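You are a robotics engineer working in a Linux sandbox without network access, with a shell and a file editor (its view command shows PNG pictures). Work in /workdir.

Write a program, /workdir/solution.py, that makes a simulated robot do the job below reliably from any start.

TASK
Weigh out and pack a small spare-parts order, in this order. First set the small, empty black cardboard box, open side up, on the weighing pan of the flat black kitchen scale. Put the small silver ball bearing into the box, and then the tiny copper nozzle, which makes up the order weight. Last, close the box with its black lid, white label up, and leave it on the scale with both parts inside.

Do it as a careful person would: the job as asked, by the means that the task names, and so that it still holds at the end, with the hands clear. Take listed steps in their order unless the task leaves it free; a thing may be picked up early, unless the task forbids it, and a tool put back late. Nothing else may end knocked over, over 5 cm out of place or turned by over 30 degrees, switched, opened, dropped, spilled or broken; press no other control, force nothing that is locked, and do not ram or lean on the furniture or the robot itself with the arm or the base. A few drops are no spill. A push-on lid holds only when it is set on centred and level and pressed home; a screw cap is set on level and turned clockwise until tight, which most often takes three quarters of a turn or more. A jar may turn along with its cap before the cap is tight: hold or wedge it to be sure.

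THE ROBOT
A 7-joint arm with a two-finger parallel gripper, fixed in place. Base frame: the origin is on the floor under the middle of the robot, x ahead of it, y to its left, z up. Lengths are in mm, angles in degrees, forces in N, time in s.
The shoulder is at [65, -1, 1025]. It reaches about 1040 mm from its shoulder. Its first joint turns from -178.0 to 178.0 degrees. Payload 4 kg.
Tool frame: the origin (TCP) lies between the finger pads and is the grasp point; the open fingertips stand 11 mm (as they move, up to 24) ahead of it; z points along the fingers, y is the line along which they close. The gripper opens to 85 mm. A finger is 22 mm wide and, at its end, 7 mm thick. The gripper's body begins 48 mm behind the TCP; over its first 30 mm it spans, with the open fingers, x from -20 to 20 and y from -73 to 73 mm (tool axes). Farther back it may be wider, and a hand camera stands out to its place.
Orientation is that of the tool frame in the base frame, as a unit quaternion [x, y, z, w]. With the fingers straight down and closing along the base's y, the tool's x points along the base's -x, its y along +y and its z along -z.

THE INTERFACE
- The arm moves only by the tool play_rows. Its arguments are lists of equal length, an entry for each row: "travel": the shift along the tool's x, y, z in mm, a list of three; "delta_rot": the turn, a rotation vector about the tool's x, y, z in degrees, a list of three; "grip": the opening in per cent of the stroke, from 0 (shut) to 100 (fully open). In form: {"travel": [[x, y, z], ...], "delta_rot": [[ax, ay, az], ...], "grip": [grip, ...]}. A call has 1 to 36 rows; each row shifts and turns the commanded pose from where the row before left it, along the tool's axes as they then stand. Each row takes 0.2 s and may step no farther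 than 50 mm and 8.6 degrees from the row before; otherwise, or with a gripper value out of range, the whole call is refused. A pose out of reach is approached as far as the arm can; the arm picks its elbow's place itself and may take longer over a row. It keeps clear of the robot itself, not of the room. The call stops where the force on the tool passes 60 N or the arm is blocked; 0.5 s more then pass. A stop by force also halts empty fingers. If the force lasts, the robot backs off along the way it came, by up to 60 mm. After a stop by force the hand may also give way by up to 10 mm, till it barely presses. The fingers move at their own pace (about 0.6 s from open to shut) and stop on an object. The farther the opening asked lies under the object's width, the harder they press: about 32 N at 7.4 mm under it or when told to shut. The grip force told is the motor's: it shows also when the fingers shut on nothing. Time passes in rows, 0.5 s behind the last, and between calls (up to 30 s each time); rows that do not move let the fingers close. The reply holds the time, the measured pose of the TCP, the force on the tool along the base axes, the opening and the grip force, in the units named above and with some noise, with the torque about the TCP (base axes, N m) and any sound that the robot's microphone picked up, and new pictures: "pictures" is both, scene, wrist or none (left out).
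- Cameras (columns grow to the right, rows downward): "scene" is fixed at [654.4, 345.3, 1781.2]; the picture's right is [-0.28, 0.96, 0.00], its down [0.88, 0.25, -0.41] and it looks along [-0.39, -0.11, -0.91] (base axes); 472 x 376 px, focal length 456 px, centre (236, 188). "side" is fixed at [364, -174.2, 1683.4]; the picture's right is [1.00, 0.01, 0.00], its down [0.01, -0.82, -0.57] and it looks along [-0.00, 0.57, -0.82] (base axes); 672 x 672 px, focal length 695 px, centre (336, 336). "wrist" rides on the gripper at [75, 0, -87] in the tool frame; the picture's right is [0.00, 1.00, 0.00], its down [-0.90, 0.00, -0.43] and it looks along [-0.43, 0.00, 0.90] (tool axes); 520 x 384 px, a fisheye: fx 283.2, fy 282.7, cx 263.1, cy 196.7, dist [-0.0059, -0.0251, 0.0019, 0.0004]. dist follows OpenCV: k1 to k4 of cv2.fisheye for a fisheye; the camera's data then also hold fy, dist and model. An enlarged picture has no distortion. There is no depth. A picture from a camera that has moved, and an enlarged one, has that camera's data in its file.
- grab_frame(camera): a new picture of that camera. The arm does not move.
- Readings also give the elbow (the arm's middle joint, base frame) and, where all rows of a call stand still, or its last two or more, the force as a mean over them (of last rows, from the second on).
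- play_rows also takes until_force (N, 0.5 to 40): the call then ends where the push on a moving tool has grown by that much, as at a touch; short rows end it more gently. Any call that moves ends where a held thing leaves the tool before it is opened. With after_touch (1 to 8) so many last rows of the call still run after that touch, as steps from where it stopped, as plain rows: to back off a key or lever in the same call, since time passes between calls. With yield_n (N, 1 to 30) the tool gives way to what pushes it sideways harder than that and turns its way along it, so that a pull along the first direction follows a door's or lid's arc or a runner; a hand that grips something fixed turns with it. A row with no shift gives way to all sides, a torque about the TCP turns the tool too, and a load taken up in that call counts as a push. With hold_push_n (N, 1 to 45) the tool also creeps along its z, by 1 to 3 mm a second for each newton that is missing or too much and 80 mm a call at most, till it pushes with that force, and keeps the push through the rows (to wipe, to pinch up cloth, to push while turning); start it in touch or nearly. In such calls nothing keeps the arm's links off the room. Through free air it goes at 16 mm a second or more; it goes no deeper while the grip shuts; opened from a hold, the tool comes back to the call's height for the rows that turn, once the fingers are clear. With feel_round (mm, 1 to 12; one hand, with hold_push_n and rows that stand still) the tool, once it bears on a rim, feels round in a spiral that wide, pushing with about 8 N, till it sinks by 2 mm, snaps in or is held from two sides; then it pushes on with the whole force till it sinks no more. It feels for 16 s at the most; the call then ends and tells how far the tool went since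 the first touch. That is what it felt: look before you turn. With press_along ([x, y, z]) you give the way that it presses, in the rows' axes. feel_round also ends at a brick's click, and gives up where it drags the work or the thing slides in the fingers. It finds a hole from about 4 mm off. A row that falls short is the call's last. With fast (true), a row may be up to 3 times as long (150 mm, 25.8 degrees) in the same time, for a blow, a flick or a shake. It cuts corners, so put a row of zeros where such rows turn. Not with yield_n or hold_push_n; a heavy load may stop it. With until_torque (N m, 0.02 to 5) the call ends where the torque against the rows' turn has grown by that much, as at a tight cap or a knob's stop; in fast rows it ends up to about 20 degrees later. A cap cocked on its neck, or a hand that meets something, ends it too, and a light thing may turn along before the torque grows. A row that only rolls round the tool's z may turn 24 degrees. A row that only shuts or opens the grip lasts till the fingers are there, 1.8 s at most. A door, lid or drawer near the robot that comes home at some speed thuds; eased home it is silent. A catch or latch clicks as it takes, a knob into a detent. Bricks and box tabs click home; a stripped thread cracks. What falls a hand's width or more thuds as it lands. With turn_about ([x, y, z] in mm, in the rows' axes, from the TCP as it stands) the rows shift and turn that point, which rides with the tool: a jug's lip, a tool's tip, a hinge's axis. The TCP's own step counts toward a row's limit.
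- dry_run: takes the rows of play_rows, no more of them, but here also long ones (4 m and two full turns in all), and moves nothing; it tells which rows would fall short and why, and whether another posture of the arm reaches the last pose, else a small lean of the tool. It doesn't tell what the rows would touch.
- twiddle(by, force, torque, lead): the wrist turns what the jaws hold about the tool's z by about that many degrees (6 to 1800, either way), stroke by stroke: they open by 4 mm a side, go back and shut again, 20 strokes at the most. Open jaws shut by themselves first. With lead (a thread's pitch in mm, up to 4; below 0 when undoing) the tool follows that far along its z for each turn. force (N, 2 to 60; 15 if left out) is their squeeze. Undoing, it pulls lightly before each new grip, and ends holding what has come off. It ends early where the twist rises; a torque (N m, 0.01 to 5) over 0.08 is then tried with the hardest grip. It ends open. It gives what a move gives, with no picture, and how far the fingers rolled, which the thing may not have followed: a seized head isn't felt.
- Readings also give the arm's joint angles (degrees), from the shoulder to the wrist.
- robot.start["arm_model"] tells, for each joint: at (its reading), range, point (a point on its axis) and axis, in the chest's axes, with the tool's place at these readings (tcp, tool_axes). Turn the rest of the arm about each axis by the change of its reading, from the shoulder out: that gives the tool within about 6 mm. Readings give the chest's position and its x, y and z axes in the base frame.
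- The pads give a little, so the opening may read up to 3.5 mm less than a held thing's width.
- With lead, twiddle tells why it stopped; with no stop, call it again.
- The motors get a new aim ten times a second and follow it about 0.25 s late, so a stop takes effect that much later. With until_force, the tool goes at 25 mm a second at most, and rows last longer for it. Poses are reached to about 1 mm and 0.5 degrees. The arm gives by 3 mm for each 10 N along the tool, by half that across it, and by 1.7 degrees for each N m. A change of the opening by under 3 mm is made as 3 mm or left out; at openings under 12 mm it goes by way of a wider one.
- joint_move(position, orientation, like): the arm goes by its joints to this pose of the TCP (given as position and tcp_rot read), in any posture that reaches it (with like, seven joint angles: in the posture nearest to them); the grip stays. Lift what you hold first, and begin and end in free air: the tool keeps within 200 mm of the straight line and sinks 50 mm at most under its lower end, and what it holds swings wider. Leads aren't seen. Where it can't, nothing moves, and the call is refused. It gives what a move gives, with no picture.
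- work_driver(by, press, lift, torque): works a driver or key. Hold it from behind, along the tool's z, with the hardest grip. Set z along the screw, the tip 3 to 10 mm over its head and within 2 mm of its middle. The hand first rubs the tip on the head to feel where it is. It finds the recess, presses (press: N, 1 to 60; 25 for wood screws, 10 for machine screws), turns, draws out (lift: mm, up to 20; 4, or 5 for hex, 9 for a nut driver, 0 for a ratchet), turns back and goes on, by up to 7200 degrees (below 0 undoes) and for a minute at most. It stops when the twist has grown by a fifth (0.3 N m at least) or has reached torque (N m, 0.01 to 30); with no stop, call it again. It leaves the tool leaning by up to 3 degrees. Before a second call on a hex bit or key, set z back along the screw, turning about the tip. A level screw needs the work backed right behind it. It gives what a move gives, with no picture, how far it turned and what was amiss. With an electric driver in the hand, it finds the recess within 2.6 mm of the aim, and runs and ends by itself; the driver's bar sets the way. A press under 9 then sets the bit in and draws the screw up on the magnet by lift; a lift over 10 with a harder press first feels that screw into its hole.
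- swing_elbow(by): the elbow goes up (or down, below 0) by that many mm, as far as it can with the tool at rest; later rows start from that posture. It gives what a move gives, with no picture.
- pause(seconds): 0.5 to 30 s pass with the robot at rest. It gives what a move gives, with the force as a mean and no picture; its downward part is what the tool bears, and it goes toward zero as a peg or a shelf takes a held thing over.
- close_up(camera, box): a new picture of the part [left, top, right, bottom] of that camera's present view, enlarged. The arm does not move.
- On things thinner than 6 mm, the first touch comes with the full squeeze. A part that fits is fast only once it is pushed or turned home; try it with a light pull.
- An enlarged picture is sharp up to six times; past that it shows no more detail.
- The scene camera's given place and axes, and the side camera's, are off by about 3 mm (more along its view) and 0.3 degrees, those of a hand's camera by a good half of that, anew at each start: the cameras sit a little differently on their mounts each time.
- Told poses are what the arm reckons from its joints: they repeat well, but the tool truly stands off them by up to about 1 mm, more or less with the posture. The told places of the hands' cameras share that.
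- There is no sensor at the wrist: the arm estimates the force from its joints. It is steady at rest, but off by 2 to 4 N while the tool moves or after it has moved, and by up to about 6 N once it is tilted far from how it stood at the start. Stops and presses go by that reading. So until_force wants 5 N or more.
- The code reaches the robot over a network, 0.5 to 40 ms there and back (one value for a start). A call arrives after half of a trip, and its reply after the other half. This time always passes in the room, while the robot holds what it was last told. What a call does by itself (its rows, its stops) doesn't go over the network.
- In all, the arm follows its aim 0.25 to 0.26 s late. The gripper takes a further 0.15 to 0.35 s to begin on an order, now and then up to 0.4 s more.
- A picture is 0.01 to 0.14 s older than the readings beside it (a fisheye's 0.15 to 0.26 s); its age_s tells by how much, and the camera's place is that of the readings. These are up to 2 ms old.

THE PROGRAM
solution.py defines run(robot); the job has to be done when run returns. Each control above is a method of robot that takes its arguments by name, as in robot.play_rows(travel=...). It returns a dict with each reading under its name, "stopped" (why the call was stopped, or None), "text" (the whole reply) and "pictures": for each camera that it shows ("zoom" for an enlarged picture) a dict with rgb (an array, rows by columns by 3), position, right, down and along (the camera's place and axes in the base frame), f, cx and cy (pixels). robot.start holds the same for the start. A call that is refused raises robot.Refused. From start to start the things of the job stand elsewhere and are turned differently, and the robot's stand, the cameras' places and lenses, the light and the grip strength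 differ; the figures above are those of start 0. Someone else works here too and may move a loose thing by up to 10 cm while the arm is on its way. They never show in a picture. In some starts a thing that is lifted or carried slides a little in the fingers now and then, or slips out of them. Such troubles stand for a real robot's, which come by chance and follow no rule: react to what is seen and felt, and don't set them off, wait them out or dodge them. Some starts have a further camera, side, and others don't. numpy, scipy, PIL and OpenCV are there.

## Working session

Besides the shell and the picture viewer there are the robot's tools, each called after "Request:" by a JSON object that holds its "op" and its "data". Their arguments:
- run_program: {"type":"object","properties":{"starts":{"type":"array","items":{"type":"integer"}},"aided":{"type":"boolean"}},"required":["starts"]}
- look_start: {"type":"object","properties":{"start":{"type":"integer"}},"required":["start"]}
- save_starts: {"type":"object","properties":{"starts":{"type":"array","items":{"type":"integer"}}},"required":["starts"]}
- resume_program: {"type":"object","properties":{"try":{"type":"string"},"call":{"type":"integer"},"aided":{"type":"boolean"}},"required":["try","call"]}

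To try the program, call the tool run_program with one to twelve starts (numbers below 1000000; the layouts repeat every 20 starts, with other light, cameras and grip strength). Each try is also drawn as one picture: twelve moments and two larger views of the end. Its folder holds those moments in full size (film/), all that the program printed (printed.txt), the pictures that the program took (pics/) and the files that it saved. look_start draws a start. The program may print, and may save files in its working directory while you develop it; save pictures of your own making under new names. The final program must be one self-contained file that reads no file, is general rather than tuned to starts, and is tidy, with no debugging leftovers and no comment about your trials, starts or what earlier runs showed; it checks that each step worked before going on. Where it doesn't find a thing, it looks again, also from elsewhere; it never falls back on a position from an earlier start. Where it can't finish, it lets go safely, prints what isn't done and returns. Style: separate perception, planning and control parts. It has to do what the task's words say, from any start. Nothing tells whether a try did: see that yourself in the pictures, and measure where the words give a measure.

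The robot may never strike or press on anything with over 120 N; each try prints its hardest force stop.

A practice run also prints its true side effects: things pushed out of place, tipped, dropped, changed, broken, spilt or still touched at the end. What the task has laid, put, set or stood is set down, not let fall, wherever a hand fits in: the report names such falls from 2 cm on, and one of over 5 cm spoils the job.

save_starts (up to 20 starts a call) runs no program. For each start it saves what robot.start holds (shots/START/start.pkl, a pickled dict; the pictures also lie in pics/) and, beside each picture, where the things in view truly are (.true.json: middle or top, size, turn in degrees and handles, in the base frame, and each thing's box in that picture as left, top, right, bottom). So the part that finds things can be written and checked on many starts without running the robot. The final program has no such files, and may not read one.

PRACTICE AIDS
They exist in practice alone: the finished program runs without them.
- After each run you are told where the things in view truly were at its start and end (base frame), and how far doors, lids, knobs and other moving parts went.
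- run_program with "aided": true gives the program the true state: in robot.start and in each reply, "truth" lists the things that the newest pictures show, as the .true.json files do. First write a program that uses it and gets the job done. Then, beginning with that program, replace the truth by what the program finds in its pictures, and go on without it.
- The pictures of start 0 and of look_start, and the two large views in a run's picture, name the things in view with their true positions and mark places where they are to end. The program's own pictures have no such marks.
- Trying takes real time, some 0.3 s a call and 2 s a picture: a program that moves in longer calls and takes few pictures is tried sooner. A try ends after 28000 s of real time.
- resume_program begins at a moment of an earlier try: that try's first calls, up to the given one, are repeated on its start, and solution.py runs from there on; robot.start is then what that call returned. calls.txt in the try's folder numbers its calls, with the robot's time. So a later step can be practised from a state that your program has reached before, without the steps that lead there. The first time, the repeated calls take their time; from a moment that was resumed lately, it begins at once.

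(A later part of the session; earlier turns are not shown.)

```bash
cd /workdir; for d in runs/008*; do echo $d; grep -e 'REL.*carried' -e 'REL lid_on' -e MOVED -e NOTE -e ERR -e BOX -e END $d/log.txt | cut -c1-210; done
```

```text
runs/008_start0
  NOTE mean force: [-0.94, 2.06, -0.06] [5.1, -10.5, -3.4, 96.8, -1.3, 68.2, 1.7]
  NOTE mean force: [1.39, -0.74, 0.82] [6.7, 11.6, -4.1, 74.6, 1.1, 68.3, -0.5]
  NOTE mean force: [2.68, -2.43, -0.13] [23.3, 12.1, -15.3, 74.4, 4.7, 68.4, -3.3]
  NOTE mean force: [1.57, 0.07, 1.21] [18.2, -10.7, -12.5, 96.7, -4.2, 68.2, 4.6]
  NOTE mean force: [1.06, -0.35, 1.43] [28.3, -11.2, -23.5, 96.3, -8.2, 68.8, 8.8]
  NOTE mean force: [1.09, -0.24, 0.94] [36.8, 13.7, -31.4, 74.0, 10.3, 68.9, -7.4]
  NOTE mean force: [1.15, -0.8, 1.16] [41.6, 23.2, -13.8, 95.6, 6.1, 62.1, -90.2]
  NOTE mean force: [1.54, 0.61, 1.27] [42.4, 26.9, -13.0, 100.3, 7.2, 53.8, -91.2]
   REL box_carried [-0.2 -0.8 18.5] [408.0, 508.0, 915.0] 45.0 0
  NOTE mean force: [1.25, 1.79, 3.08] [44.3, 50.4, -27.6, 55.7, 21.5, 78.1, -22.4]
  NOTE mean force: [1.81, 0.61, -0.3] [45.0, 49.4, -27.6, 49.6, 20.4, 85.1, -20.9]
  NOTE mean force: [1.2, -0.24, 0.76] [7.9, 34.4, -5.3, 75.8, 3.4, 70.0, -58.4]
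  NOTE mean force: [2.28, 1.16, 1.75] [7.0, 37.2, -6.7, 80.5, 4.8, 62.7, -59.5]
   REL brg_carried [-0.3  0.8 23.3] [402.0, 509.0, 922.0] -70.0 1
  NOTE mean force: [1.5, 0.09, 2.16] [53.0, 47.4, -7.1, 55.5, 5.4, 77.5, -104.0]
  NOTE mean force: [0.56, 0.01, 0.95] [53.2, 46.4, -6.9, 51.4, 5.1, 82.6, -103.7]
  NOTE mean force: [1.57, 1.58, 1.69] [2.4, 41.6, -26.4, 66.6, 17.7, 75.7, 17.7]
  NOTE mean force: [1.72, 0.93, 2.61] [1.8, 43.2, -25.6, 72.3, 18.5, 68.6, 16.9]
   REL noz_carried [ 5.3 -0.6 24.5] [419.0, 516.0, 920.0] -73.0 0
  NOTE mean force: [3.18, -0.8, 2.28] [45.7, 50.8, -24.4, 52.0, 18.7, 80.4, -19.9]
  NOTE mean force: [1.14, 0.31, 1.27] [46.2, 49.9, -24.4, 47.7, 18.2, 85.3, -19.1]
  NOTE mean force: [1.95, 1.28, 0.8] [19.1, 32.6, -6.0, 79.2, 3.7, 68.5, -73.4]
  NOTE mean force: [2.24, 0.64, 0.37] [19.3, 35.5, -5.6, 84.0, 3.9, 60.8, -73.6]
   REL lid_carried [-0.8 -1.  22.9] [360.0, 460.0, 922.0] -134.0 0
   ERR [-0.39 -0.9  -0.59]
   BOX [406. 507. 905.] [406. 509. 905.] 45.0
   REL lid_on [-1.1 -0.6 23.4] [407.0, 509.0, 908.0] -134.0 0
  NOTE mean force: [2.28, 0.71, 2.01] [44.2, 50.7, -28.5, 54.2, 21.9, 79.7, -21.9]
  NOTE mean force: [1.38, 1.17, -0.05] [44.5, 48.8, -28.7, 51.4, 21.1, 84.0, -21.1]
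   END [('zle box', [407.0, 509.0, 905.0], 0), ('bearing', [401.0, 510.0, 903.0], 0), (' nozzle', [420.0, 519.0, 906.0], 0), ('box lid', [407.0, 509.0, 908.0], 0)]
runs/008_start1
  NOTE mean force: [-1.27, -0.18, -1.04] [5.4, -10.4, -3.4, 96.7, -1.1, 68.2, 1.4]
  NOTE mean force: [-1.35, -0.53, -0.74] [6.8, 11.5, -3.9, 74.7, 1.1, 68.4, -0.5]
  NOTE mean force: [-1.16, -1.25, -1.0] [23.3, 12.1, -15.2, 74.3, 4.5, 68.5, -3.4]
  NOTE mean force: [-1.3, -1.61, -0.74] [18.2, -10.5, -12.3, 96.6, -4.3, 68.4, 4.6]
  NOTE mean force: [-0.84, -1.16, -1.65] [28.4, -11.2, -23.2, 96.3, -8.4, 68.8, 9.2]
  NOTE mean force: [-0.33, -0.36, -0.37] [36.8, 13.6, -31.1, 74.1, 10.0, 68.8, -7.1]
   MOVED nozzle box [477. 169. 887.] [538. 170. 887.] -22.0 23.2
   MOVED nozzle box [538. 170. 887.] [576. 170. 887.] -22.0 25.9
  NOTE mean force: [0.07, -0.98, -0.71] [14.7, 36.0, -6.3, 73.0, 4.1, 71.2, -43.1]
  NOTE mean force: [0.06, -0.59, 0.21] [14.0, 38.8, -7.5, 77.8, 5.4, 63.7, -44.2]
   REL box_carried [ 0.4 -0.  18.1] [444.0, 473.0, 915.0] 45.0 0
  NOTE mean force: [-0.67, -0.55, 0.72] [41.5, 48.2, -21.7, 58.4, 16.5, 75.8, -15.6]
  NOTE mean force: [-0.38, -0.98, -1.4] [42.0, 47.1, -21.8, 52.6, 15.8, 82.8, -14.0]
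  NOTE mean force: [-0.91, -1.74, -1.74] [14.6, 41.1, 0.7, 62.9, -0.4, 76.1, -59.0]
  NOTE mean force: [-0.25, 0.42, 0.61] [13.9, 43.3, -0.6, 67.9, 0.5, 68.9, -59.6]
   REL brg_carried [-0.6 -0.  24.5] [439.0, 473.0, 921.0] -8.0 0
  NOTE mean force: [-0.72, -0.79, 2.0] [50.3, 45.9, -1.8, 58.1, 1.2, 76.3, -96.8]
  NOTE mean force: [0.17, 0.11, -1.23] [50.4, 44.9, -1.7, 54.1, 1.1, 81.2, -96.7]
  NOTE mean force: [-0.19, -0.53, -0.36] [13.8, 37.6, -21.1, 72.5, 13.5, 72.5, 10.1]
  NOTE mean force: [-0.06, 0.07, 0.64] [13.6, 39.4, -20.4, 78.1, 14.3, 65.3, 9.3]
   REL noz_carried [ 4.6  0.8 24.9] [457.0, 479.0, 920.0] -136.0 2
  NOTE mean force: [-0.56, -1.6, 0.42] [42.7, 49.3, -19.0, 53.8, 14.6, 79.1, -13.2]
  NOTE mean force: [-1.83, -0.48, -0.29] [43.1, 48.3, -19.1, 49.7, 14.2, 84.1, -12.6]
  NOTE mean force: [-1.59, -0.89, 0.03] [27.3, 21.3, -19.5, 99.2, 8.2, 61.1, -17.6]
  NOTE mean force: [-0.48, -0.35, 0.48] [28.3, 25.2, -18.5, 104.1, 10.1, 52.5, -19.2]
   REL lid_carried [-0.4  0.8 18.8] [398.0, 424.0, 926.0] 45.0 0
   ERR [-0.55 -0.43 -0.81]
   BOX [443. 471. 905.] [443. 474. 905.] 44.0
   REL lid_on [-0.2  0.4 18.8] [444.0, 475.0, 908.0] 44.0 0
  NOTE mean force: [0.02, -0.41, 1.18] [43.2, 48.4, -18.5, 56.6, 14.0, 77.3, -14.7]
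  NOTE mean force: [-2.15, -0.61, -0.03] [43.2, 46.6, -18.6, 53.1, 13.5, 82.5, -13.8]
   END [('zle box', [444.0, 475.0, 905.0], 0), ('bearing', [438.0, 476.0, 903.0], 0), (' nozzle', [458.0, 483.0, 906.0], 0), ('box lid', [444.0, 475.0, 908.0], 0)]
runs/008_start12
  NOTE mean force: [-0.85, 0.59, -0.34] [1.3, -10.7, -6.3, 96.9, -2.3, 68.0, 2.9]
  NOTE mean force: [0.01, 1.18, -0.08] [3.8, 11.5, -7.8, 74.8, 2.2, 68.1, -1.2]
  NOTE mean force: [-0.18, 1.73, 0.66] [20.7, 12.4, -18.7, 74.2, 5.7, 68.7, -4.0]
  NOTE mean force: [-0.55, 1.0, 0.5] [14.8, -10.6, -15.1, 96.4, -5.1, 68.6, 5.5]
  NOTE mean force: [0.08, 1.42, 1.16] [25.0, -11.7, -25.7, 96.5, -9.3, 68.6, 10.1]
  NOTE mean force: [-0.84, 1.39, 0.46] [34.4, 14.1, -34.8, 74.0, 11.7, 68.9, -8.3]
  NOTE mean force: [0.1, 0.38, -0.83] [28.9, 31.6, -33.8, 87.0, 18.4, 67.2, 20.1]
  NOTE mean force: [0.26, -0.46, 0.49] [29.8, 34.9, -32.2, 91.5, 20.6, 59.8, 18.3]
   REL box_carried [ 1.   0.4 22. ] [445.0, 543.0, 911.0] -135.0 0
  NOTE mean force: [-0.16, 0.05, -0.43] [49.6, 57.9, -18.4, 36.2, 15.6, 87.5, -15.4]
  NOTE mean force: [-0.61, 0.18, 0.36] [50.8, 58.4, -18.0, 28.1, 15.4, 95.1, -14.1]
  NOTE out of reach, approached as far as the arm can: row 9 (row 9: joint 4 at its end (1 is at the shoulder); short by 32.0 mm and 7.0 degrees) [29.8, 64.4, -4.7, 2.3, 4.7, 113.6, -46.1]
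  NOTE out of reach, approached as far as the arm can: row 1 (row 1: joint 4 at its end (1 is at the shoulder); short by 10.0 mm and 2.0 degrees) [28.1, 65.9, 0.5, 1.4, -0.1, 112.4, -49.3]
  NOTE mean force: [-0.25, 0.8, 0.83] [28.0, 65.5, 0.2, 2.2, 0.0, 112.0, -49.3]
  NOTE out of reach, approached as far as the arm can: row 3 (row 3: joint 4 at its end (1 is at the shoulder); short by 10.0 mm and 0.0 degrees) [25.1, 68.8, -11.4, 1.5, 11.2, 109.0, -46.9]
  NOTE mean force: [0.66, 0.32, 0.15] [25.2, 68.7, -11.3, 1.5, 11.2, 109.0, -46.9]
  NOTE out of reach, approached as far as the arm can: row 1 (row 1: joint 4 at its end (1 is at the shoulder); short by 6.0 mm and 0.0 degrees) [24.7, 69.2, -11.3, 1.1, 11.1, 108.8, -46.3]
   REL brg_carried [372.7 -52.9  62.5] [751.0, 255.0, 883.0] 48.0 0
  NOTE mean force: [-0.01, 0.66, -0.6] [47.5, 48.4, -8.5, 54.0, 6.7, 78.1, -99.6]
  NOTE mean force: [-0.03, -0.11, -0.74] [47.8, 47.3, -8.3, 49.9, 6.4, 83.1, -99.2]
  NOTE mean force: [0.1, -0.17, -0.17] [0.7, 34.1, -29.1, 81.2, 17.2, 68.9, 13.2]
  NOTE mean force: [-0.08, 0.89, -0.5] [0.7, 36.3, -27.9, 86.4, 18.6, 61.7, 12.1]
   REL noz_carried [ 4.5  0.9 23.7] [468.0, 489.0, 920.0] 104.0 0
  NOTE mean force: [0.37, -0.24, 0.55] [41.0, 52.4, -25.6, 49.2, 20.6, 81.8, -15.5]
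  NOTE mean force: [-0.67, -0.18, -0.53] [41.7, 51.6, -25.5, 44.8, 20.1, 86.7, -14.6]
  NOTE mean force: [0.65, -0.27, 0.87] [9.0, 36.2, -28.8, 77.7, 17.8, 70.4, 7.7]
  NOTE mean force: [-1.36, 0.83, 0.39] [9.5, 39.1, -27.4, 82.3, 19.3, 63.0, 6.4]
   REL lid_carried [ 0.   0.2 17.1] [409.0, 435.0, 926.0] 45.0 0
   ERR [ 0.77  0.15 -0.71]
   BOX [454. 481. 905.] [456. 484. 906.] -136.0
   REL lid_on [ 0.2  0.1 16.3] [456.0, 485.0, 919.0] 44.0 1
  NOTE mean force: [0.25, 0.21, 0.89] [40.4, 50.2, -25.3, 53.3, 19.2, 79.0, -16.7]
  NOTE mean force: [0.14, 0.17, 0.81] [40.7, 48.5, -25.4, 50.8, 18.6, 82.9, -16.2]
   END [('zle box', [455.0, 484.0, 905.0], 0), ('bearing', [751.0, 255.0, 883.0], 0), (' nozzle', [470.0, 492.0, 906.0], 0), ('box lid', [457.0, 482.0, 913.0], 17)]
runs/008_start14
  NOTE mean force: [1.02, 0.54, -1.62] [2.8, -10.5, -5.3, 96.7, -1.8, 68.2, 2.2]
  NOTE mean force: [-0.31, 0.85, -0.77] [5.0, 11.6, -6.4, 74.7, 1.9, 68.3, -1.2]
  NOTE mean force: [-0.3, 0.74, -1.41] [21.7, 12.2, -17.4, 74.5, 5.4, 68.3, -3.9]
  NOTE mean force: [-0.1, 1.72, -1.75] [16.1, -10.7, -14.1, 96.7, -4.7, 68.2, 5.1]
  NOTE mean force: [-0.92, 0.65, -1.65] [26.2, -11.5, -25.0, 96.4, -8.7, 68.7, 9.4]
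  NOTE mean force: [-1.5, 1.77, -2.38] [35.4, 14.0, -33.5, 74.0, 11.5, 68.9, -8.3]
  NOTE out of reach, approached as far as the arm can: row 6 (row 6: joint 4 at its end (1 is at the shoulder); short by 24.0 mm and 3.0 degrees) [49.7, 58.5, -27.1, 3.7, 22.2, 110.4, 24.6]
  NOTE out of reach, approached as far as the arm can: row 1 (row 1: joint 4 at its end (1 is at the shoulder); short by 23.0 mm and 2.0 degrees) [49.1, 58.7, -26.4, 5.1, 21.2, 109.1, 25.1]
  NOTE mean force: [-1.59, 1.32, -1.99] [49.1, 58.7, -26.4, 5.1, 21.2, 109.1, 25.1]
  NOTE mean force: [-1.01, 0.85, -1.58] [47.4, 74.9, -24.6, 1.9, 20.2, 95.9, 29.4]
  NOTE out of reach, approached as far as the arm can: row 1 (row 1: joint 4 at its end (1 is at the shoulder); short by 8.0 mm and 0.0 degrees) [47.5, 74.6, -24.6, 1.2, 20.2, 96.7, 29.5]
   REL box_carried [-0.5 -1.2 19.1] [408.0, 508.0, 914.0] 45.0 9
  NOTE mean force: [0.13, 0.99, 0.0] [47.4, 49.0, -20.2, 55.5, 16.0, 77.7, -19.1]
  NOTE mean force: [0.28, 0.69, -1.77] [47.3, 48.0, -20.6, 50.5, 14.8, 83.5, -18.1]
   MOVED ball bearing [527. 212. 883.] [487. 231. 884.] 32.0 40.9
   MOVED ball bearing [487. 231. 884.] [480. 234. 883.] 31.0 43.6
  NOTE mean force: [-0.25, 0.52, -0.46] [29.7, 27.9, 1.3, 87.2, -0.8, 65.1, -73.3]
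  NOTE mean force: [-0.03, 0.52, -0.61] [28.5, 31.2, -0.6, 91.7, 0.2, 57.3, -74.2]
   REL brg_carried [-0.6 -0.3 20.9] [402.0, 508.0, 925.0] 32.0 0
  NOTE mean force: [-1.18, 1.14, -0.35] [55.4, 46.8, -0.4, 56.2, -0.2, 77.1, -100.8]
  NOTE mean force: [-1.02, 1.1, -1.74] [55.5, 45.7, -0.3, 52.3, -0.3, 82.1, -100.7]
  NOTE mean force: [0.47, -0.32, -0.81] [19.9, 34.2, -20.4, 78.9, 11.7, 69.2, 3.6]
  NOTE mean force: [0.74, 1.17, -1.52] [20.0, 36.2, -19.7, 84.3, 12.6, 62.0, 2.7]
   REL noz_carried [ 4.1 -0.9 23.1] [420.0, 516.0, 922.0] 167.0 1
  NOTE mean force: [-1.09, 0.41, 0.26] [47.8, 50.2, -18.1, 51.8, 13.6, 79.9, -17.2]
  NOTE mean force: [1.32, 0.71, -2.56] [48.2, 49.3, -18.0, 47.4, 13.3, 85.0, -16.6]
  NOTE mean force: [-0.04, -0.74, -1.7] [-10.5, 45.2, -32.3, 61.9, 22.7, 78.6, 93.8]
  NOTE mean force: [-1.09, 0.45, -1.43] [-10.8, 47.6, -31.4, 66.9, 23.8, 71.6, 92.5]
   REL lid_carried [ 0.2 -0.8 19. ] [360.0, 462.0, 925.0] -135.0 0
   ERR [ 0.37  0.93 -0.89]
   BOX [407. 507. 905.] [405. 512. 906.] 44.0
   REL lid_on [-0.6 -1.5 18.3] [406.0, 513.0, 908.0] -136.0 0
  NOTE mean force: [-0.2, 2.03, 0.43] [49.3, 49.0, -16.0, 55.1, 12.5, 77.2, -18.4]
  NOTE mean force: [-0.38, 0.72, -1.72] [49.1, 47.3, -16.2, 52.3, 12.0, 81.7, -17.7]
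   END [('zle box', [406.0, 512.0, 905.0], 0), ('bearing', [401.0, 514.0, 903.0], 0), (' nozzle', [419.0, 521.0, 906.0], 0), ('box lid', [406.0, 512.0, 908.0], 0)]
runs/008_start18
  NOTE mean force: [-0.42, -0.49, 0.68] [4.1, -10.6, -4.3, 96.8, -1.5, 68.1, 1.6]
  NOTE mean force: [0.55, 0.15, -0.18] [5.9, 11.5, -5.1, 74.8, 1.4, 68.2, -1.1]
  NOTE mean force: [0.18, -0.17, 0.17] [22.5, 12.2, -16.3, 74.3, 4.9, 68.6, -3.5]
  NOTE mean force: [1.38, -0.35, 0.04] [17.1, -10.6, -13.3, 96.6, -4.6, 68.4, 5.0]
  NOTE mean force: [0.85, 0.68, -0.26] [27.3, -11.3, -24.2, 96.3, -8.5, 68.9, 9.4]
  NOTE mean force: [0.63, 0.4, 0.83] [36.1, 13.9, -32.4, 73.8, 10.8, 69.1, -7.5]
  NOTE out of reach, approached as far as the arm can: row 7 (row 7: joint 4 at its end (1 is at the shoulder); short by 4.0 mm and 1.0 degrees) [47.3, 58.1, -29.0, 3.8, 20.8, 111.3, 41.7]
  NOTE out of reach, approached as far as the arm can: row 1 (row 1: joint 4 at its end (1 is at the shoulder); short by 29.0 mm and 4.0 degrees) [47.5, 59.1, -28.0, 2.2, 20.0, 111.9, 43.2]
  NOTE mean force: [0.02, 0.03, 1.39] [47.5, 59.1, -28.0, 2.2, 20.0, 111.9, 43.2]
  NOTE out of reach, approached as far as the arm can: row 10 (row 10: joint 4 at its end (1 is at the shoulder); short by 10.0 mm and 0.0 degrees) [44.9, 72.9, -19.7, 2.0, 12.4, 98.2, 48.1]
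  NOTE mean force: [0.6, -0.43, 1.56] [44.9, 72.9, -19.7, 2.0, 12.4, 98.2, 48.1]
  NOTE out of reach, approached as far as the arm can: row 1 (row 1: joint 4 at its end (1 is at the shoulder); short by 7.0 mm and 0.0 degrees) [44.9, 73.3, -19.6, 1.2, 12.4, 98.5, 48.3]
   REL box_carried [162.2  -4.8  47.1] [521.0, 626.0, 887.0] -66.0 0
  NOTE mean force: [0.28, -0.42, 1.46] [51.0, 48.4, -10.3, 56.2, 7.8, 76.0, -15.1]
  NOTE mean force: [0.61, -1.02, 0.16] [51.2, 46.8, -10.4, 51.1, 7.6, 82.5, -14.2]
  NOTE out of reach, approached as far as the arm can: row 4 (row 4: joint 4 at its end (1 is at the shoulder); short by 21.0 mm and 0.0 degrees) [54.4, 69.3, -7.1, 2.1, 6.9, 108.3, -9.5]
  NOTE out of reach, approached as far as the arm can: row 5 (row 5: joint 4 at its end (1 is at the shoulder); short by 22.0 mm and 8.0 degrees) [48.1, 67.0, 23.3, 1.2, -22.8, 111.3, -32.3]
  NOTE out of reach, approached as far as the arm can: row 7 (row 7: joint 4 at its end (1 is at the shoulder); short by 22.0 mm and 8.0 degrees) [38.0, 69.0, 32.9, 1.9, -32.3, 109.0, -66.8]
  NOTE mean force: [-0.46, 0.23, -0.72] [38.0, 69.0, 32.9, 1.9, -32.2, 108.9, -66.8]
  NOTE mean force: [-2.08, 1.01, 7.62] [38.2, 67.7, 32.6, 16.9, -30.4, 97.1, -59.0]
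  NOTE out of reach, approached as far as the arm can: row 2 (row 2: joint 4 at its end (1 is at the shoulder); short by 12.0 mm and 1.0 degrees) [37.5, 71.1, 37.9, 1.5, -37.2, 106.9, -67.9]
  NOTE out of reach, approached as far as the arm can: row 2 (row 2: joint 4 at its end (1 is at the shoulder); short by 24.0 mm and 0.0 degrees) [39.5, 70.9, 40.9, 2.1, -40.1, 106.4, -69.5]
   REL brg_carried [49.9 22.7 57.7] [644.0, 395.0, 883.0] 56.0 0
  NOTE out of reach, approached as far as the arm can: row 18 (row 18: joint 4 at its end (1 is at the shoulder); short by 3.0 mm and 0.0 degrees) [41.6, 71.2, 60.4, 1.2, -59.7, 106.5, -72.1]
  NOTE mean force: [-0.31, -2.72, 0.87] [41.7, 71.1, 60.3, 1.3, -59.7, 106.6, -72.0]
  NOTE out of reach, approached as far as the arm can: row 2 (row 2: joint 4 at its end (1 is at the shoulder); short by 15.0 mm and 0.0 degrees) [43.0, 71.1, 60.4, 1.5, -59.6, 106.1, -73.1]
  NOTE mean force: [-0.46, -0.84, 0.89] [42.8, 71.2, 60.2, 1.6, -59.6, 106.2, -72.8]
  NOTE out of reach, approached as far as the arm can: row 1 (row 1: joint 4 at its end (1 is at the shoulder); short by 12.0 mm and 1.0 degrees) [43.9, 71.0, 60.2, 1.7, -59.4, 105.9, -74.4]
  NOTE mean force: [0.63, -0.17, 0.77] [39.0, 42.6, 37.1, 66.8, -24.7, 77.9, 40.2]
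  NOTE mean force: [0.95, -0.22, 1.34] [38.9, 44.2, 35.6, 72.5, -25.5, 70.9, 41.8]
  NOTE out of reach, approached as far as the arm can: row 16 (row 16: joint 4 at its end (1 is at the shoulder); short by 22.0 mm and 0.0 degrees) [53.7, 70.5, 33.7, 2.3, -33.1, 107.3, -7.5]
< truncated lines 169-180 >
...[ 0.6 -0.4 16.6] [552.0, 500.0, 927.0] 90.0 1
   ERR [-0.19 -0.58  0.16]
  NOTE out of reach, approached as far as the arm can: row 1 (row 1: joint 4 at its end (1 is at the shoulder); short by 14.0 mm and 3.0 degrees) [46.2, 70.7, 41.9, 1.6, -41.9, 107.4, 45.6]
  NOTE out of reach, approached as far as the arm can: row 6 (row 6: joint 4 at its end (1 is at the shoulder); short by 3.0 mm and 1.0 degrees) [46.8, 70.7, 51.6, 2.0, -52.0, 107.1, 46.8]
runs/008_start2
  NOTE mean force: [-0.73, -0.15, 1.16] [1.2, -10.4, -6.2, 96.6, -2.6, 68.3, 2.9]
  NOTE mean force: [0.04, 1.39, 0.45] [3.8, 11.7, -7.7, 74.5, 1.9, 68.4, -1.2]
  NOTE mean force: [-0.86, 0.35, 1.38] [20.8, 12.3, -18.6, 74.3, 5.6, 68.5, -4.1]
  NOTE mean force: [-0.91, 1.0, 0.91] [14.8, -10.7, -14.9, 96.5, -5.2, 68.4, 5.6]
  NOTE mean force: [-1.02, 0.96, 1.56] [25.0, -11.5, -25.7, 96.4, -9.3, 68.8, 9.8]
  NOTE mean force: [-0.32, 0.9, 0.76] [34.5, 14.1, -34.7, 74.0, 11.6, 69.0, -8.5]
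  NOTE mean force: [-0.85, -0.93, 0.81] [7.1, 29.0, -4.0, 85.2, 2.2, 65.8, -50.6]
  NOTE mean force: [-0.71, 0.26, 0.18] [7.4, 32.2, -3.6, 89.8, 2.4, 58.0, -50.8]
   REL box_carried [-1.3  0.  17.3] [408.0, 436.0, 915.0] 45.0 0
  NOTE mean force: [0.0, -0.61, 0.99] [38.0, 42.1, -25.4, 71.9, 17.8, 69.7, -18.9]
  NOTE mean force: [-0.69, -0.83, 0.09] [38.3, 40.3, -25.7, 67.1, 16.7, 76.3, -17.8]
  NOTE mean force: [-1.35, -0.07, -0.31] [29.4, 49.6, -3.2, 46.6, 2.4, 83.8, -76.6]
  NOTE mean force: [-0.29, -0.44, 1.25] [28.6, 51.1, -4.8, 52.6, 3.8, 76.4, -77.4]
   REL brg_carried [ 0.6  1.1 23.2] [403.0, 436.0, 922.0] 164.0 1
  NOTE mean force: [-1.2, 0.54, 0.77] [48.8, 38.9, -5.6, 72.0, 4.0, 69.4, -99.6]
  NOTE mean force: [-0.37, 0.54, 0.54] [48.9, 37.4, -5.5, 68.6, 3.7, 74.3, -99.3]
  NOTE mean force: [-0.96, -0.66, 0.38] [40.2, 17.8, -26.5, 105.3, 9.1, 59.1, -25.4]
  NOTE mean force: [-0.93, 0.35, 0.91] [41.6, 21.2, -25.4, 110.6, 11.5, 50.8, -27.9]
   REL noz_carried [ 5.1  0.1 24.1] [422.0, 444.0, 921.0] -155.0 2
  NOTE mean force: [-0.36, -0.36, 0.49] [39.6, 42.3, -22.2, 68.5, 15.5, 72.2, -16.5]
  NOTE mean force: [-1.95, -0.38, 0.07] [39.9, 40.9, -22.4, 65.0, 14.9, 76.9, -15.8]
  NOTE mean force: [-1.66, -0.25, -0.12] [3.2, 18.8, -28.4, 104.4, 10.3, 59.5, 38.4]
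  NOTE mean force: [-1.32, 0.19, 1.69] [4.8, 23.1, -26.9, 109.4, 13.3, 50.7, 35.6]
   REL lid_carried [ 1.7  0.3 18.7] [362.0, 390.0, 926.0] 45.0 0
   ERR [-0.04  0.49  0.93]
   BOX [408. 436. 905.] [406. 439. 905.] 46.0
   REL lid_on [ 1.1  0.1 18.2] [407.0, 440.0, 908.0] 46.0 0
  NOTE mean force: [-0.32, -0.19, 1.32] [41.4, 41.0, -19.6, 71.8, 13.5, 69.5, -15.4]
  NOTE mean force: [-1.46, 0.14, 0.49] [41.1, 39.0, -19.9, 67.9, 12.8, 75.2, -14.2]
   END [('zle box', [406.0, 439.0, 905.0], 0), ('bearing', [401.0, 439.0, 903.0], 0), (' nozzle', [420.0, 448.0, 906.0], 0), ('box lid', [406.0, 440.0, 908.0], 0)]
runs/008_start3
  NOTE mean force: [-0.73, 0.79, 0.56] [5.1, -10.4, -3.6, 96.6, -1.1, 68.5, 1.3]
  NOTE mean force: [-1.58, -0.95, -0.62] [6.6, 11.5, -4.2, 74.7, 1.2, 68.2, -0.8]
  NOTE mean force: [0.84, -0.05, 1.3] [23.1, 12.3, -15.5, 74.1, 4.7, 68.9, -3.4]
  NOTE mean force: [-0.31, -0.23, -0.04] [18.0, -10.6, -12.6, 96.6, -4.4, 68.4, 4.7]
  NOTE mean force: [-0.01, -0.14, 0.3] [28.0, -11.1, -23.9, 96.1, -8.0, 69.0, 8.5]
  NOTE mean force: [-1.9, -1.33, -0.76] [36.7, 13.9, -31.8, 73.7, 10.7, 69.3, -7.8]
  NOTE mean force: [0.48, 0.26, 0.46] [35.1, 39.6, -11.6, 66.9, 7.8, 74.3, -71.2]
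  NOTE mean force: [-0.79, -0.12, 0.97] [35.2, 42.1, -11.0, 71.9, 8.1, 67.0, -71.5]
   REL box_carried [-0.2 -0.8 17.4] [444.0, 543.0, 915.0] -135.0 0
  NOTE mean force: [0.09, -1.22, -0.21] [48.2, 58.2, -22.9, 37.4, 19.3, 86.6, -16.9]
  NOTE mean force: [0.52, 0.33, 1.08] [49.8, 58.6, -22.4, 28.5, 19.0, 94.9, -15.3]
  NOTE mean force: [-0.62, -1.27, 0.49] [31.5, 36.9, -5.1, 71.3, 3.4, 72.0, -81.6]
  NOTE mean force: [-0.82, -0.12, 1.46] [31.7, 39.4, -4.8, 76.0, 3.5, 64.7, -81.8]
   REL brg_carried [ 0.2  0.2 23.1] [439.0, 544.0, 922.0] -47.0 0
  NOTE mean force: [-0.04, 0.8, 1.44] [54.4, 56.2, -2.5, 36.9, 2.2, 87.0, -100.9]
  NOTE mean force: [0.37, -0.01, 0.99] [54.5, 56.2, -2.3, 31.1, 2.0, 92.8, -100.7]
  NOTE out of reach, approached as far as the arm can: row 4 (row 4: joint 4 at its end (1 is at the shoulder); short by 7.0 mm and 3.0 degrees) [55.4, 66.9, -2.9, 2.7, 2.9, 110.3, -73.3]
  NOTE out of reach, approached as far as the arm can: row 6 (row 6: joint 4 at its end (1 is at the shoulder); short by 9.0 mm and 4.0 degrees) [48.5, 69.4, 15.6, 1.2, -15.3, 109.1, -23.1]
  NOTE mean force: [0.6, 0.01, -0.37] [48.4, 69.4, 15.5, 1.2, -15.4, 109.1, -22.7]
  NOTE mean force: [-2.15, -0.67, 9.01] [47.4, 65.9, 15.7, 19.0, -14.4, 94.8, -17.0]
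  NOTE stopped in row 2: the held thing left the tool; the commanded pose is now the measured one [45.6, 70.9, 15.5, 3.7, -15.1, 104.9, -19.2]
   REL noz_carried [ 41.  104.6  59.5] [558.0, 501.0, 886.0] -29.0 0
  NOTE mean force: [0.9, 0.26, 0.76] [56.8, 58.5, 11.4, 32.0, -9.7, 89.8, -5.9]
  NOTE mean force: [0.73, -0.17, 0.38] [56.3, 58.8, 11.3, 25.4, -9.7, 96.0, -6.5]
  NOTE out of reach, approached as far as the arm can: row 3 (row 3: joint 4, 6 at its end (1 is at the shoulder); short by 9.0 mm and 0.0 degrees) [54.8, 62.2, 12.0, 2.8, -11.7, 114.9, -9.2]
  NOTE mean force: [-1.08, -0.2, 0.89] [27.6, 46.0, 7.2, 53.9, -5.3, 80.5, 59.3]
  NOTE mean force: [-0.58, -0.72, 0.53] [27.5, 47.9, 6.7, 59.6, -5.2, 72.9, 59.5]
   REL lid_carried [-0.3 -0.1 17.1] [397.0, 495.0, 928.0] 45.0 1
   ERR [-0.34 -0.21 -0.03]
   BOX [445. 541. 905.] [444. 544. 905.] -135.0
   REL lid_on [ 0.1 -0.4 17.2] [445.0, 545.0, 908.0] 45.0 0
  NOTE mean force: [-1.02, 0.21, 1.82] [58.2, 57.1, 13.3, 36.8, -11.3, 87.0, -5.1]
  NOTE mean force: [-0.25, 0.56, 1.28] [57.6, 56.2, 13.1, 31.2, -11.1, 93.3, -5.6]
   END [('zle box', [444.0, 544.0, 905.0], 0), ('bearing', [440.0, 546.0, 903.0], 0), (' nozzle', [558.0, 501.0, 886.0], 0), ('box lid', [445.0, 545.0, 908.0], 0)]
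runs/008_start6
  NOTE mean force: [-0.28, 0.34, 1.18] [4.4, -10.6, -3.9, 96.9, -1.6, 68.1, 2.0]
  NOTE mean force: [-0.66, 0.59, 1.87] [6.1, 11.5, -4.7, 74.7, 1.1, 68.3, -0.5]
  NOTE mean force: [-1.59, 1.06, -0.46] [22.8, 12.4, -15.9, 74.0, 4.8, 68.8, -3.6]
  NOTE mean force: [-1.28, -0.2, -0.08] [17.6, -10.4, -13.0, 96.4, -4.4, 68.5, 4.6]
  NOTE mean force: [-0.97, 1.29, -0.35] [27.7, -11.5, -23.8, 96.6, -8.5, 68.5, 9.0]
  NOTE mean force: [-1.1, 1.58, 0.11] [36.3, 13.7, -32.0, 74.1, 10.6, 68.7, -7.8]
   MOVED nozzle box [554. 210. 887.] [511. 252. 887.] 25.0 22.5
  NOTE mean force: [-1.36, 0.84, 0.98] [18.8, 33.6, -17.3, 79.0, 10.2, 69.0, -12.2]
  NOTE mean force: [-0.14, 0.72, 0.16] [19.2, 36.5, -16.5, 83.7, 11.1, 61.5, -13.1]
  NOTE stopped in row 7: the held thing left the tool; the commanded pose is now the measured one [33.5, 39.7, -18.6, 72.5, 12.6, 70.1, -17.5]
   REL box_carried [-14.7  64.4  46. ] [485.0, 318.0, 887.0] 30.0 0
  NOTE mean force: [-0.59, 0.21, 3.19] [43.6, 46.6, -19.2, 62.0, 14.3, 73.7, -18.8]
  NOTE mean force: [-1.12, -0.12, 2.53] [47.8, 47.9, -19.4, 50.9, 14.4, 83.2, -17.7]
  NOTE out of reach, approached as far as the arm can: row 10 (row 10: joint 4 at its end (1 is at the shoulder); short by 4.0 mm and 1.0 degrees) [12.8, 61.9, -0.4, 5.5, 0.4, 112.5, -41.8]
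  NOTE out of reach, approached as far as the arm can: row 2 (row 2: joint 4 at its end (1 is at the shoulder); short by 34.0 mm and 5.0 degrees) [11.6, 66.2, -5.8, 1.4, 5.6, 112.3, -45.9]
  NOTE mean force: [-0.27, 0.2, 0.71] [11.6, 66.2, -5.8, 1.4, 5.6, 112.3, -45.9]
  NOTE mean force: [-0.78, 1.57, 1.87] [9.6, 72.7, -1.6, 5.2, 1.6, 101.6, -43.9]
  NOTE out of reach, approached as far as the arm can: row 2 (row 2: joint 4 at its end (1 is at the shoulder); short by 14.0 mm and 0.0 degrees) [9.7, 73.4, -1.5, 1.1, 1.5, 104.9, -43.9]
   REL brg_carried [-0.5 -0.3 22.9] [481.0, 320.0, 922.0] 4.0 1
  NOTE mean force: [-2.3, 1.27, 2.02] [37.1, 35.0, 0.3, 79.0, -0.3, 66.1, -82.0]
  NOTE mean force: [-0.73, 0.71, 0.79] [37.1, 33.3, 0.4, 75.6, -0.4, 71.1, -81.9]
  NOTE mean force: [-2.8, 1.85, 0.78] [12.3, 47.4, -18.0, 53.1, 13.2, 81.0, 17.9]
  NOTE mean force: [-0.68, 0.97, 0.65] [11.6, 48.3, -17.7, 59.6, 13.5, 73.7, 17.3]
   REL noz_carried [ 3.7 -0.3 24.5] [499.0, 326.0, 920.0] 133.0 2
  NOTE mean force: [-2.39, 2.32, 1.97] [25.3, 38.5, -20.2, 75.2, 13.4, 68.3, -1.3]
  NOTE mean force: [-0.21, 0.74, 0.55] [25.3, 36.9, -20.5, 72.0, 12.7, 73.0, -0.6]
  NOTE mean force: [0.47, 2.97, 1.56] [32.1, 34.2, -19.8, 78.6, 11.7, 69.2, -12.1]
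  NOTE mean force: [-5.43, 2.02, 16.24] [31.8, 36.5, -19.6, 82.5, 11.9, 62.5, -12.2]
  NOTE stopped in row 1: the held thing left the tool; the commanded pose is now the measured one [31.8, 36.5, -19.6, 82.5, 11.9, 62.5, -12.2]
   REL lid_carried [ 41.4 -68.5  58.3] [429.0, 364.0, 886.0] 42.0 0
   ERR [-0.61 -0.97  0.72]
   BOX [485. 317. 887.] [485. 317. 887.] 31.0
   REL lid_on [  16.  -136.2   72.3] [429.0, 364.0, 886.0] 42.0 0
  NOTE mean force: [-2.4, 1.43, 0.46] [19.0, 30.1, -16.3, 84.3, 8.9, 67.2, -5.1]
  NOTE mean force: [-2.43, 1.31, 1.59] [27.3, 34.8, -16.2, 75.0, 9.4, 71.5, -12.1]
   END [('zle box', [485.0, 317.0, 887.0], 0), ('bearing', [481.0, 319.0, 885.0], 0), (' nozzle', [499.0, 327.0, 888.0], 0), ('box lid', [429.0, 364.0, 886.0], 0)]
runs/008_start7
  NOTE mean force: [-2.03, 2.57, 1.82] [4.5, -10.6, -3.9, 97.0, -1.6, 68.0, 1.7]
  NOTE mean force: [-0.37, 2.67, 0.72] [6.2, 11.4, -4.7, 74.9, 1.2, 68.1, -0.8]
  NOTE mean force: [-0.49, 2.63, 1.19] [22.8, 12.2, -15.9, 74.3, 4.8, 68.6, -3.3]
  NOTE mean force: [-2.09, 2.85, 0.5] [17.6, -10.5, -12.9, 96.6, -4.4, 68.3, 4.9]
  NOTE mean force: [-0.43, 2.5, 1.88] [27.7, -11.1, -24.0, 96.1, -8.2, 69.0, 9.0]
  NOTE mean force: [0.09, 3.19, 0.65] [36.4, 13.9, -32.1, 73.8, 10.7, 69.2, -7.6]
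  NOTE out of reach, approached as far as the arm can: row 10 (row 10: joint 4 at its end (1 is at the shoulder); short by 3.0 mm and 1.0 degrees) [44.8, 58.9, -13.1, 3.9, 16.8, 112.4, -39.6]
  NOTE out of reach, approached as far as the arm can: row 2 (row 2: joint 4 at its end (1 is at the shoulder); short by 24.0 mm and 3.0 degrees) [43.2, 63.7, -19.7, 1.8, 22.5, 111.4, -44.1]
  NOTE mean force: [-0.11, 3.54, 0.33] [43.2, 63.7, -19.6, 1.8, 22.5, 111.4, -44.1]
  NOTE mean force: [-0.39, 1.43, 0.18] [37.9, 66.9, -19.7, 20.6, 21.0, 90.5, -46.1]
   REL box_carried [ 2.7 -0.  18.2] [445.0, 545.0, 915.0] -134.0 4
  NOTE mean force: [-1.02, 2.2, 1.57] [47.0, 58.8, -28.1, 37.0, 23.6, 87.4, -18.3]
  NOTE mean force: [-0.87, 2.91, 0.41] [48.9, 58.8, -27.2, 29.0, 23.6, 95.0, -16.6]
  NOTE mean force: [-1.3, 2.03, 0.39] [12.0, 52.6, -9.7, 40.6, 7.7, 87.1, -63.1]
  NOTE mean force: [-0.77, 1.94, 0.29] [11.1, 54.1, -11.2, 46.7, 9.2, 79.8, -64.1]
   REL brg_carried [-1.5  0.  24.8] [439.0, 546.0, 921.0] -69.0 1
  NOTE mean force: [-0.13, 1.34, 0.64] [52.7, 56.9, -8.7, 36.0, 7.4, 87.5, -102.7]
  NOTE mean force: [0.86, 2.94, -0.01] [53.1, 56.9, -8.4, 29.9, 7.2, 93.5, -102.1]
  NOTE mean force: [-0.71, 2.27, -0.63] [16.5, 64.5, -68.0, 35.3, 58.1, 99.0, -4.2]
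  NOTE mean force: [-1.98, 1.18, 4.39] [13.3, 66.5, -69.1, 43.2, 59.3, 93.8, -8.2]
  NOTE stopped in row 3: the held thing left the tool; the commanded pose is now the measured one [15.2, 65.6, -68.5, 38.4, 58.6, 96.9, -5.9]
   REL noz_carried [-30.9 273.2  59.9] [625.0, 334.0, 886.0] 78.0 0
  NOTE mean force: [-0.7, 1.88, 1.6] [43.7, 67.6, -63.8, 28.0, 56.9, 98.7, -23.9]
  NOTE mean force: [-1.39, 3.19, 1.06] [45.9, 66.1, -62.8, 22.1, 56.4, 102.5, -21.0]
  NOTE out of reach, approached as far as the arm can: row 3 (row 3: joint 4 at its end (1 is at the shoulder); short by 11.0 mm and 0.0 degrees) [54.0, 63.9, -60.3, 3.3, 58.8, 114.3, -12.1]
  NOTE mean force: [-0.31, 2.94, 2.15] [3.0, 47.4, -75.6, 89.0, 46.3, 80.5, -75.5]
  NOTE mean force: [-1.27, 2.93, 1.06] [3.6, 50.8, -72.5, 93.7, 50.1, 74.4, -78.4]
   REL lid_carried [-1.1  0.3 17.8] [398.0, 496.0, 927.0] 45.0 1
   ERR [ 0.77  0.2  -0.96]
   BOX [444. 544. 905.] [445. 548. 905.] -136.0
   REL lid_on [-0.3 -0.  18. ] [446.0, 548.0, 908.0] 44.0 1
  NOTE mean force: [0.89, 2.56, 2.36] [41.7, 68.0, -68.5, 32.9, 60.3, 97.5, -28.2]
  NOTE mean force: [-1.13, 2.72, 0.44] [43.4, 65.5, -67.8, 28.2, 59.2, 101.7, -25.8]
   END [('zle box', [445.0, 547.0, 905.0], 0), ('bearing', [440.0, 549.0, 903.0], 0), (' nozzle', [625.0, 334.0, 886.0], 0), ('box lid', [446.0, 548.0, 908.0], 0)]
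runs/008_start8
  NOTE mean force: [1.38, -0.13, -1.08] [1.0, -10.5, -6.5, 96.7, -2.3, 68.3, 2.9]
  NOTE mean force: [-1.01, -1.72, 1.58] [3.7, 11.8, -8.1, 74.5, 2.4, 68.4, -1.4]
  NOTE mean force: [-0.17, -1.69, -0.26] [20.4, 12.5, -19.0, 74.1, 5.5, 68.7, -3.9]
  NOTE mean force: [1.41, -1.35, -0.9] [14.2, -10.7, -15.5, 96.5, -5.3, 68.5, 5.9]
  NOTE mean force: [0.77, 0.18, -0.71] [24.3, -11.4, -26.4, 96.2, -9.2, 69.0, 9.9]
  NOTE mean force: [1.93, 0.24, 0.41] [34.2, 14.3, -35.3, 73.8, 12.1, 69.3, -8.7]
  NOTE mean force: [1.28, -1.04, -0.41] [-0.4, 24.7, -17.3, 93.7, 8.1, 62.9, 23.6]
  NOTE mean force: [0.83, -1.17, 0.59] [0.3, 28.3, -16.4, 98.4, 9.6, 54.7, 22.4]
   REL box_carried [ 0.1 -0.6 17.8] [372.0, 472.0, 915.0] -135.0 0
  NOTE mean force: [1.13, -0.06, 1.06] [47.2, 41.8, -17.7, 70.2, 12.5, 69.7, -19.9]
  NOTE mean force: [1.31, -0.2, 0.25] [47.2, 39.8, -18.0, 65.8, 11.8, 75.9, -19.0]
  NOTE mean force: [0.3, -0.69, 0.33] [30.0, 35.8, 4.6, 73.0, -2.9, 71.4, -70.3]
  NOTE mean force: [-0.53, 1.59, 2.79] [30.0, 38.4, 4.5, 77.6, -3.2, 64.2, -70.0]
   REL brg_carried [-1.4 -0.5 22.8] [366.0, 473.0, 923.0] 99.0 0
  NOTE mean force: [0.47, -1.61, 1.15] [58.8, 39.5, 3.8, 70.4, -2.7, 70.2, -99.9]
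  NOTE mean force: [1.43, -0.39, 0.88] [58.8, 38.1, 4.0, 66.8, -2.6, 75.2, -100.0]
  NOTE mean force: [1.54, -0.95, 0.29] [9.3, 35.4, -14.1, 75.0, 8.6, 70.8, 21.1]
  NOTE mean force: [-0.12, -1.23, -0.48] [9.0, 37.4, -13.7, 80.3, 9.2, 63.6, 20.8]
   REL noz_carried [ 5.3 -0.7 24. ] [384.0, 480.0, 921.0] 166.0 2
  NOTE mean force: [-1.35, -1.19, 0.85] [48.1, 42.2, -15.4, 66.9, 10.7, 72.4, -18.0]
  NOTE mean force: [0.64, -0.33, 0.59] [48.3, 40.9, -15.6, 63.5, 10.2, 77.1, -17.6]
  NOTE mean force: [0.21, -0.71, -0.05] [27.8, 65.9, 81.4, 36.0, -68.8, 104.6, -21.1]
  NOTE mean force: [1.66, -0.43, 0.17] [30.7, 69.4, 82.0, 43.4, -70.1, 99.7, -17.1]
   REL lid_carried [-0.4 -0.3 17.8] [324.0, 424.0, 927.0] -135.0 1
   ERR [-0.3  -0.29  0.53]
   BOX [371. 471. 905.] [371. 473. 905.] -135.0
   REL lid_on [-0.5 -0.2 17.8] [372.0, 473.0, 908.0] -134.0 1
  NOTE mean force: [-1.58, -0.84, 1.15] [89.1, 60.9, 82.9, 71.6, -60.1, 93.1, 26.7]
  NOTE mean force: [1.91, -2.06, -2.09] [88.6, 57.6, 83.3, 68.0, -57.3, 96.4, 24.7]
   END [('zle box', [372.0, 473.0, 905.0], 0), ('bearing', [366.0, 474.0, 903.0], 0), (' nozzle', [386.0, 481.0, 906.0], 0), ('box lid', [372.0, 473.0, 908.0], 0)]
```

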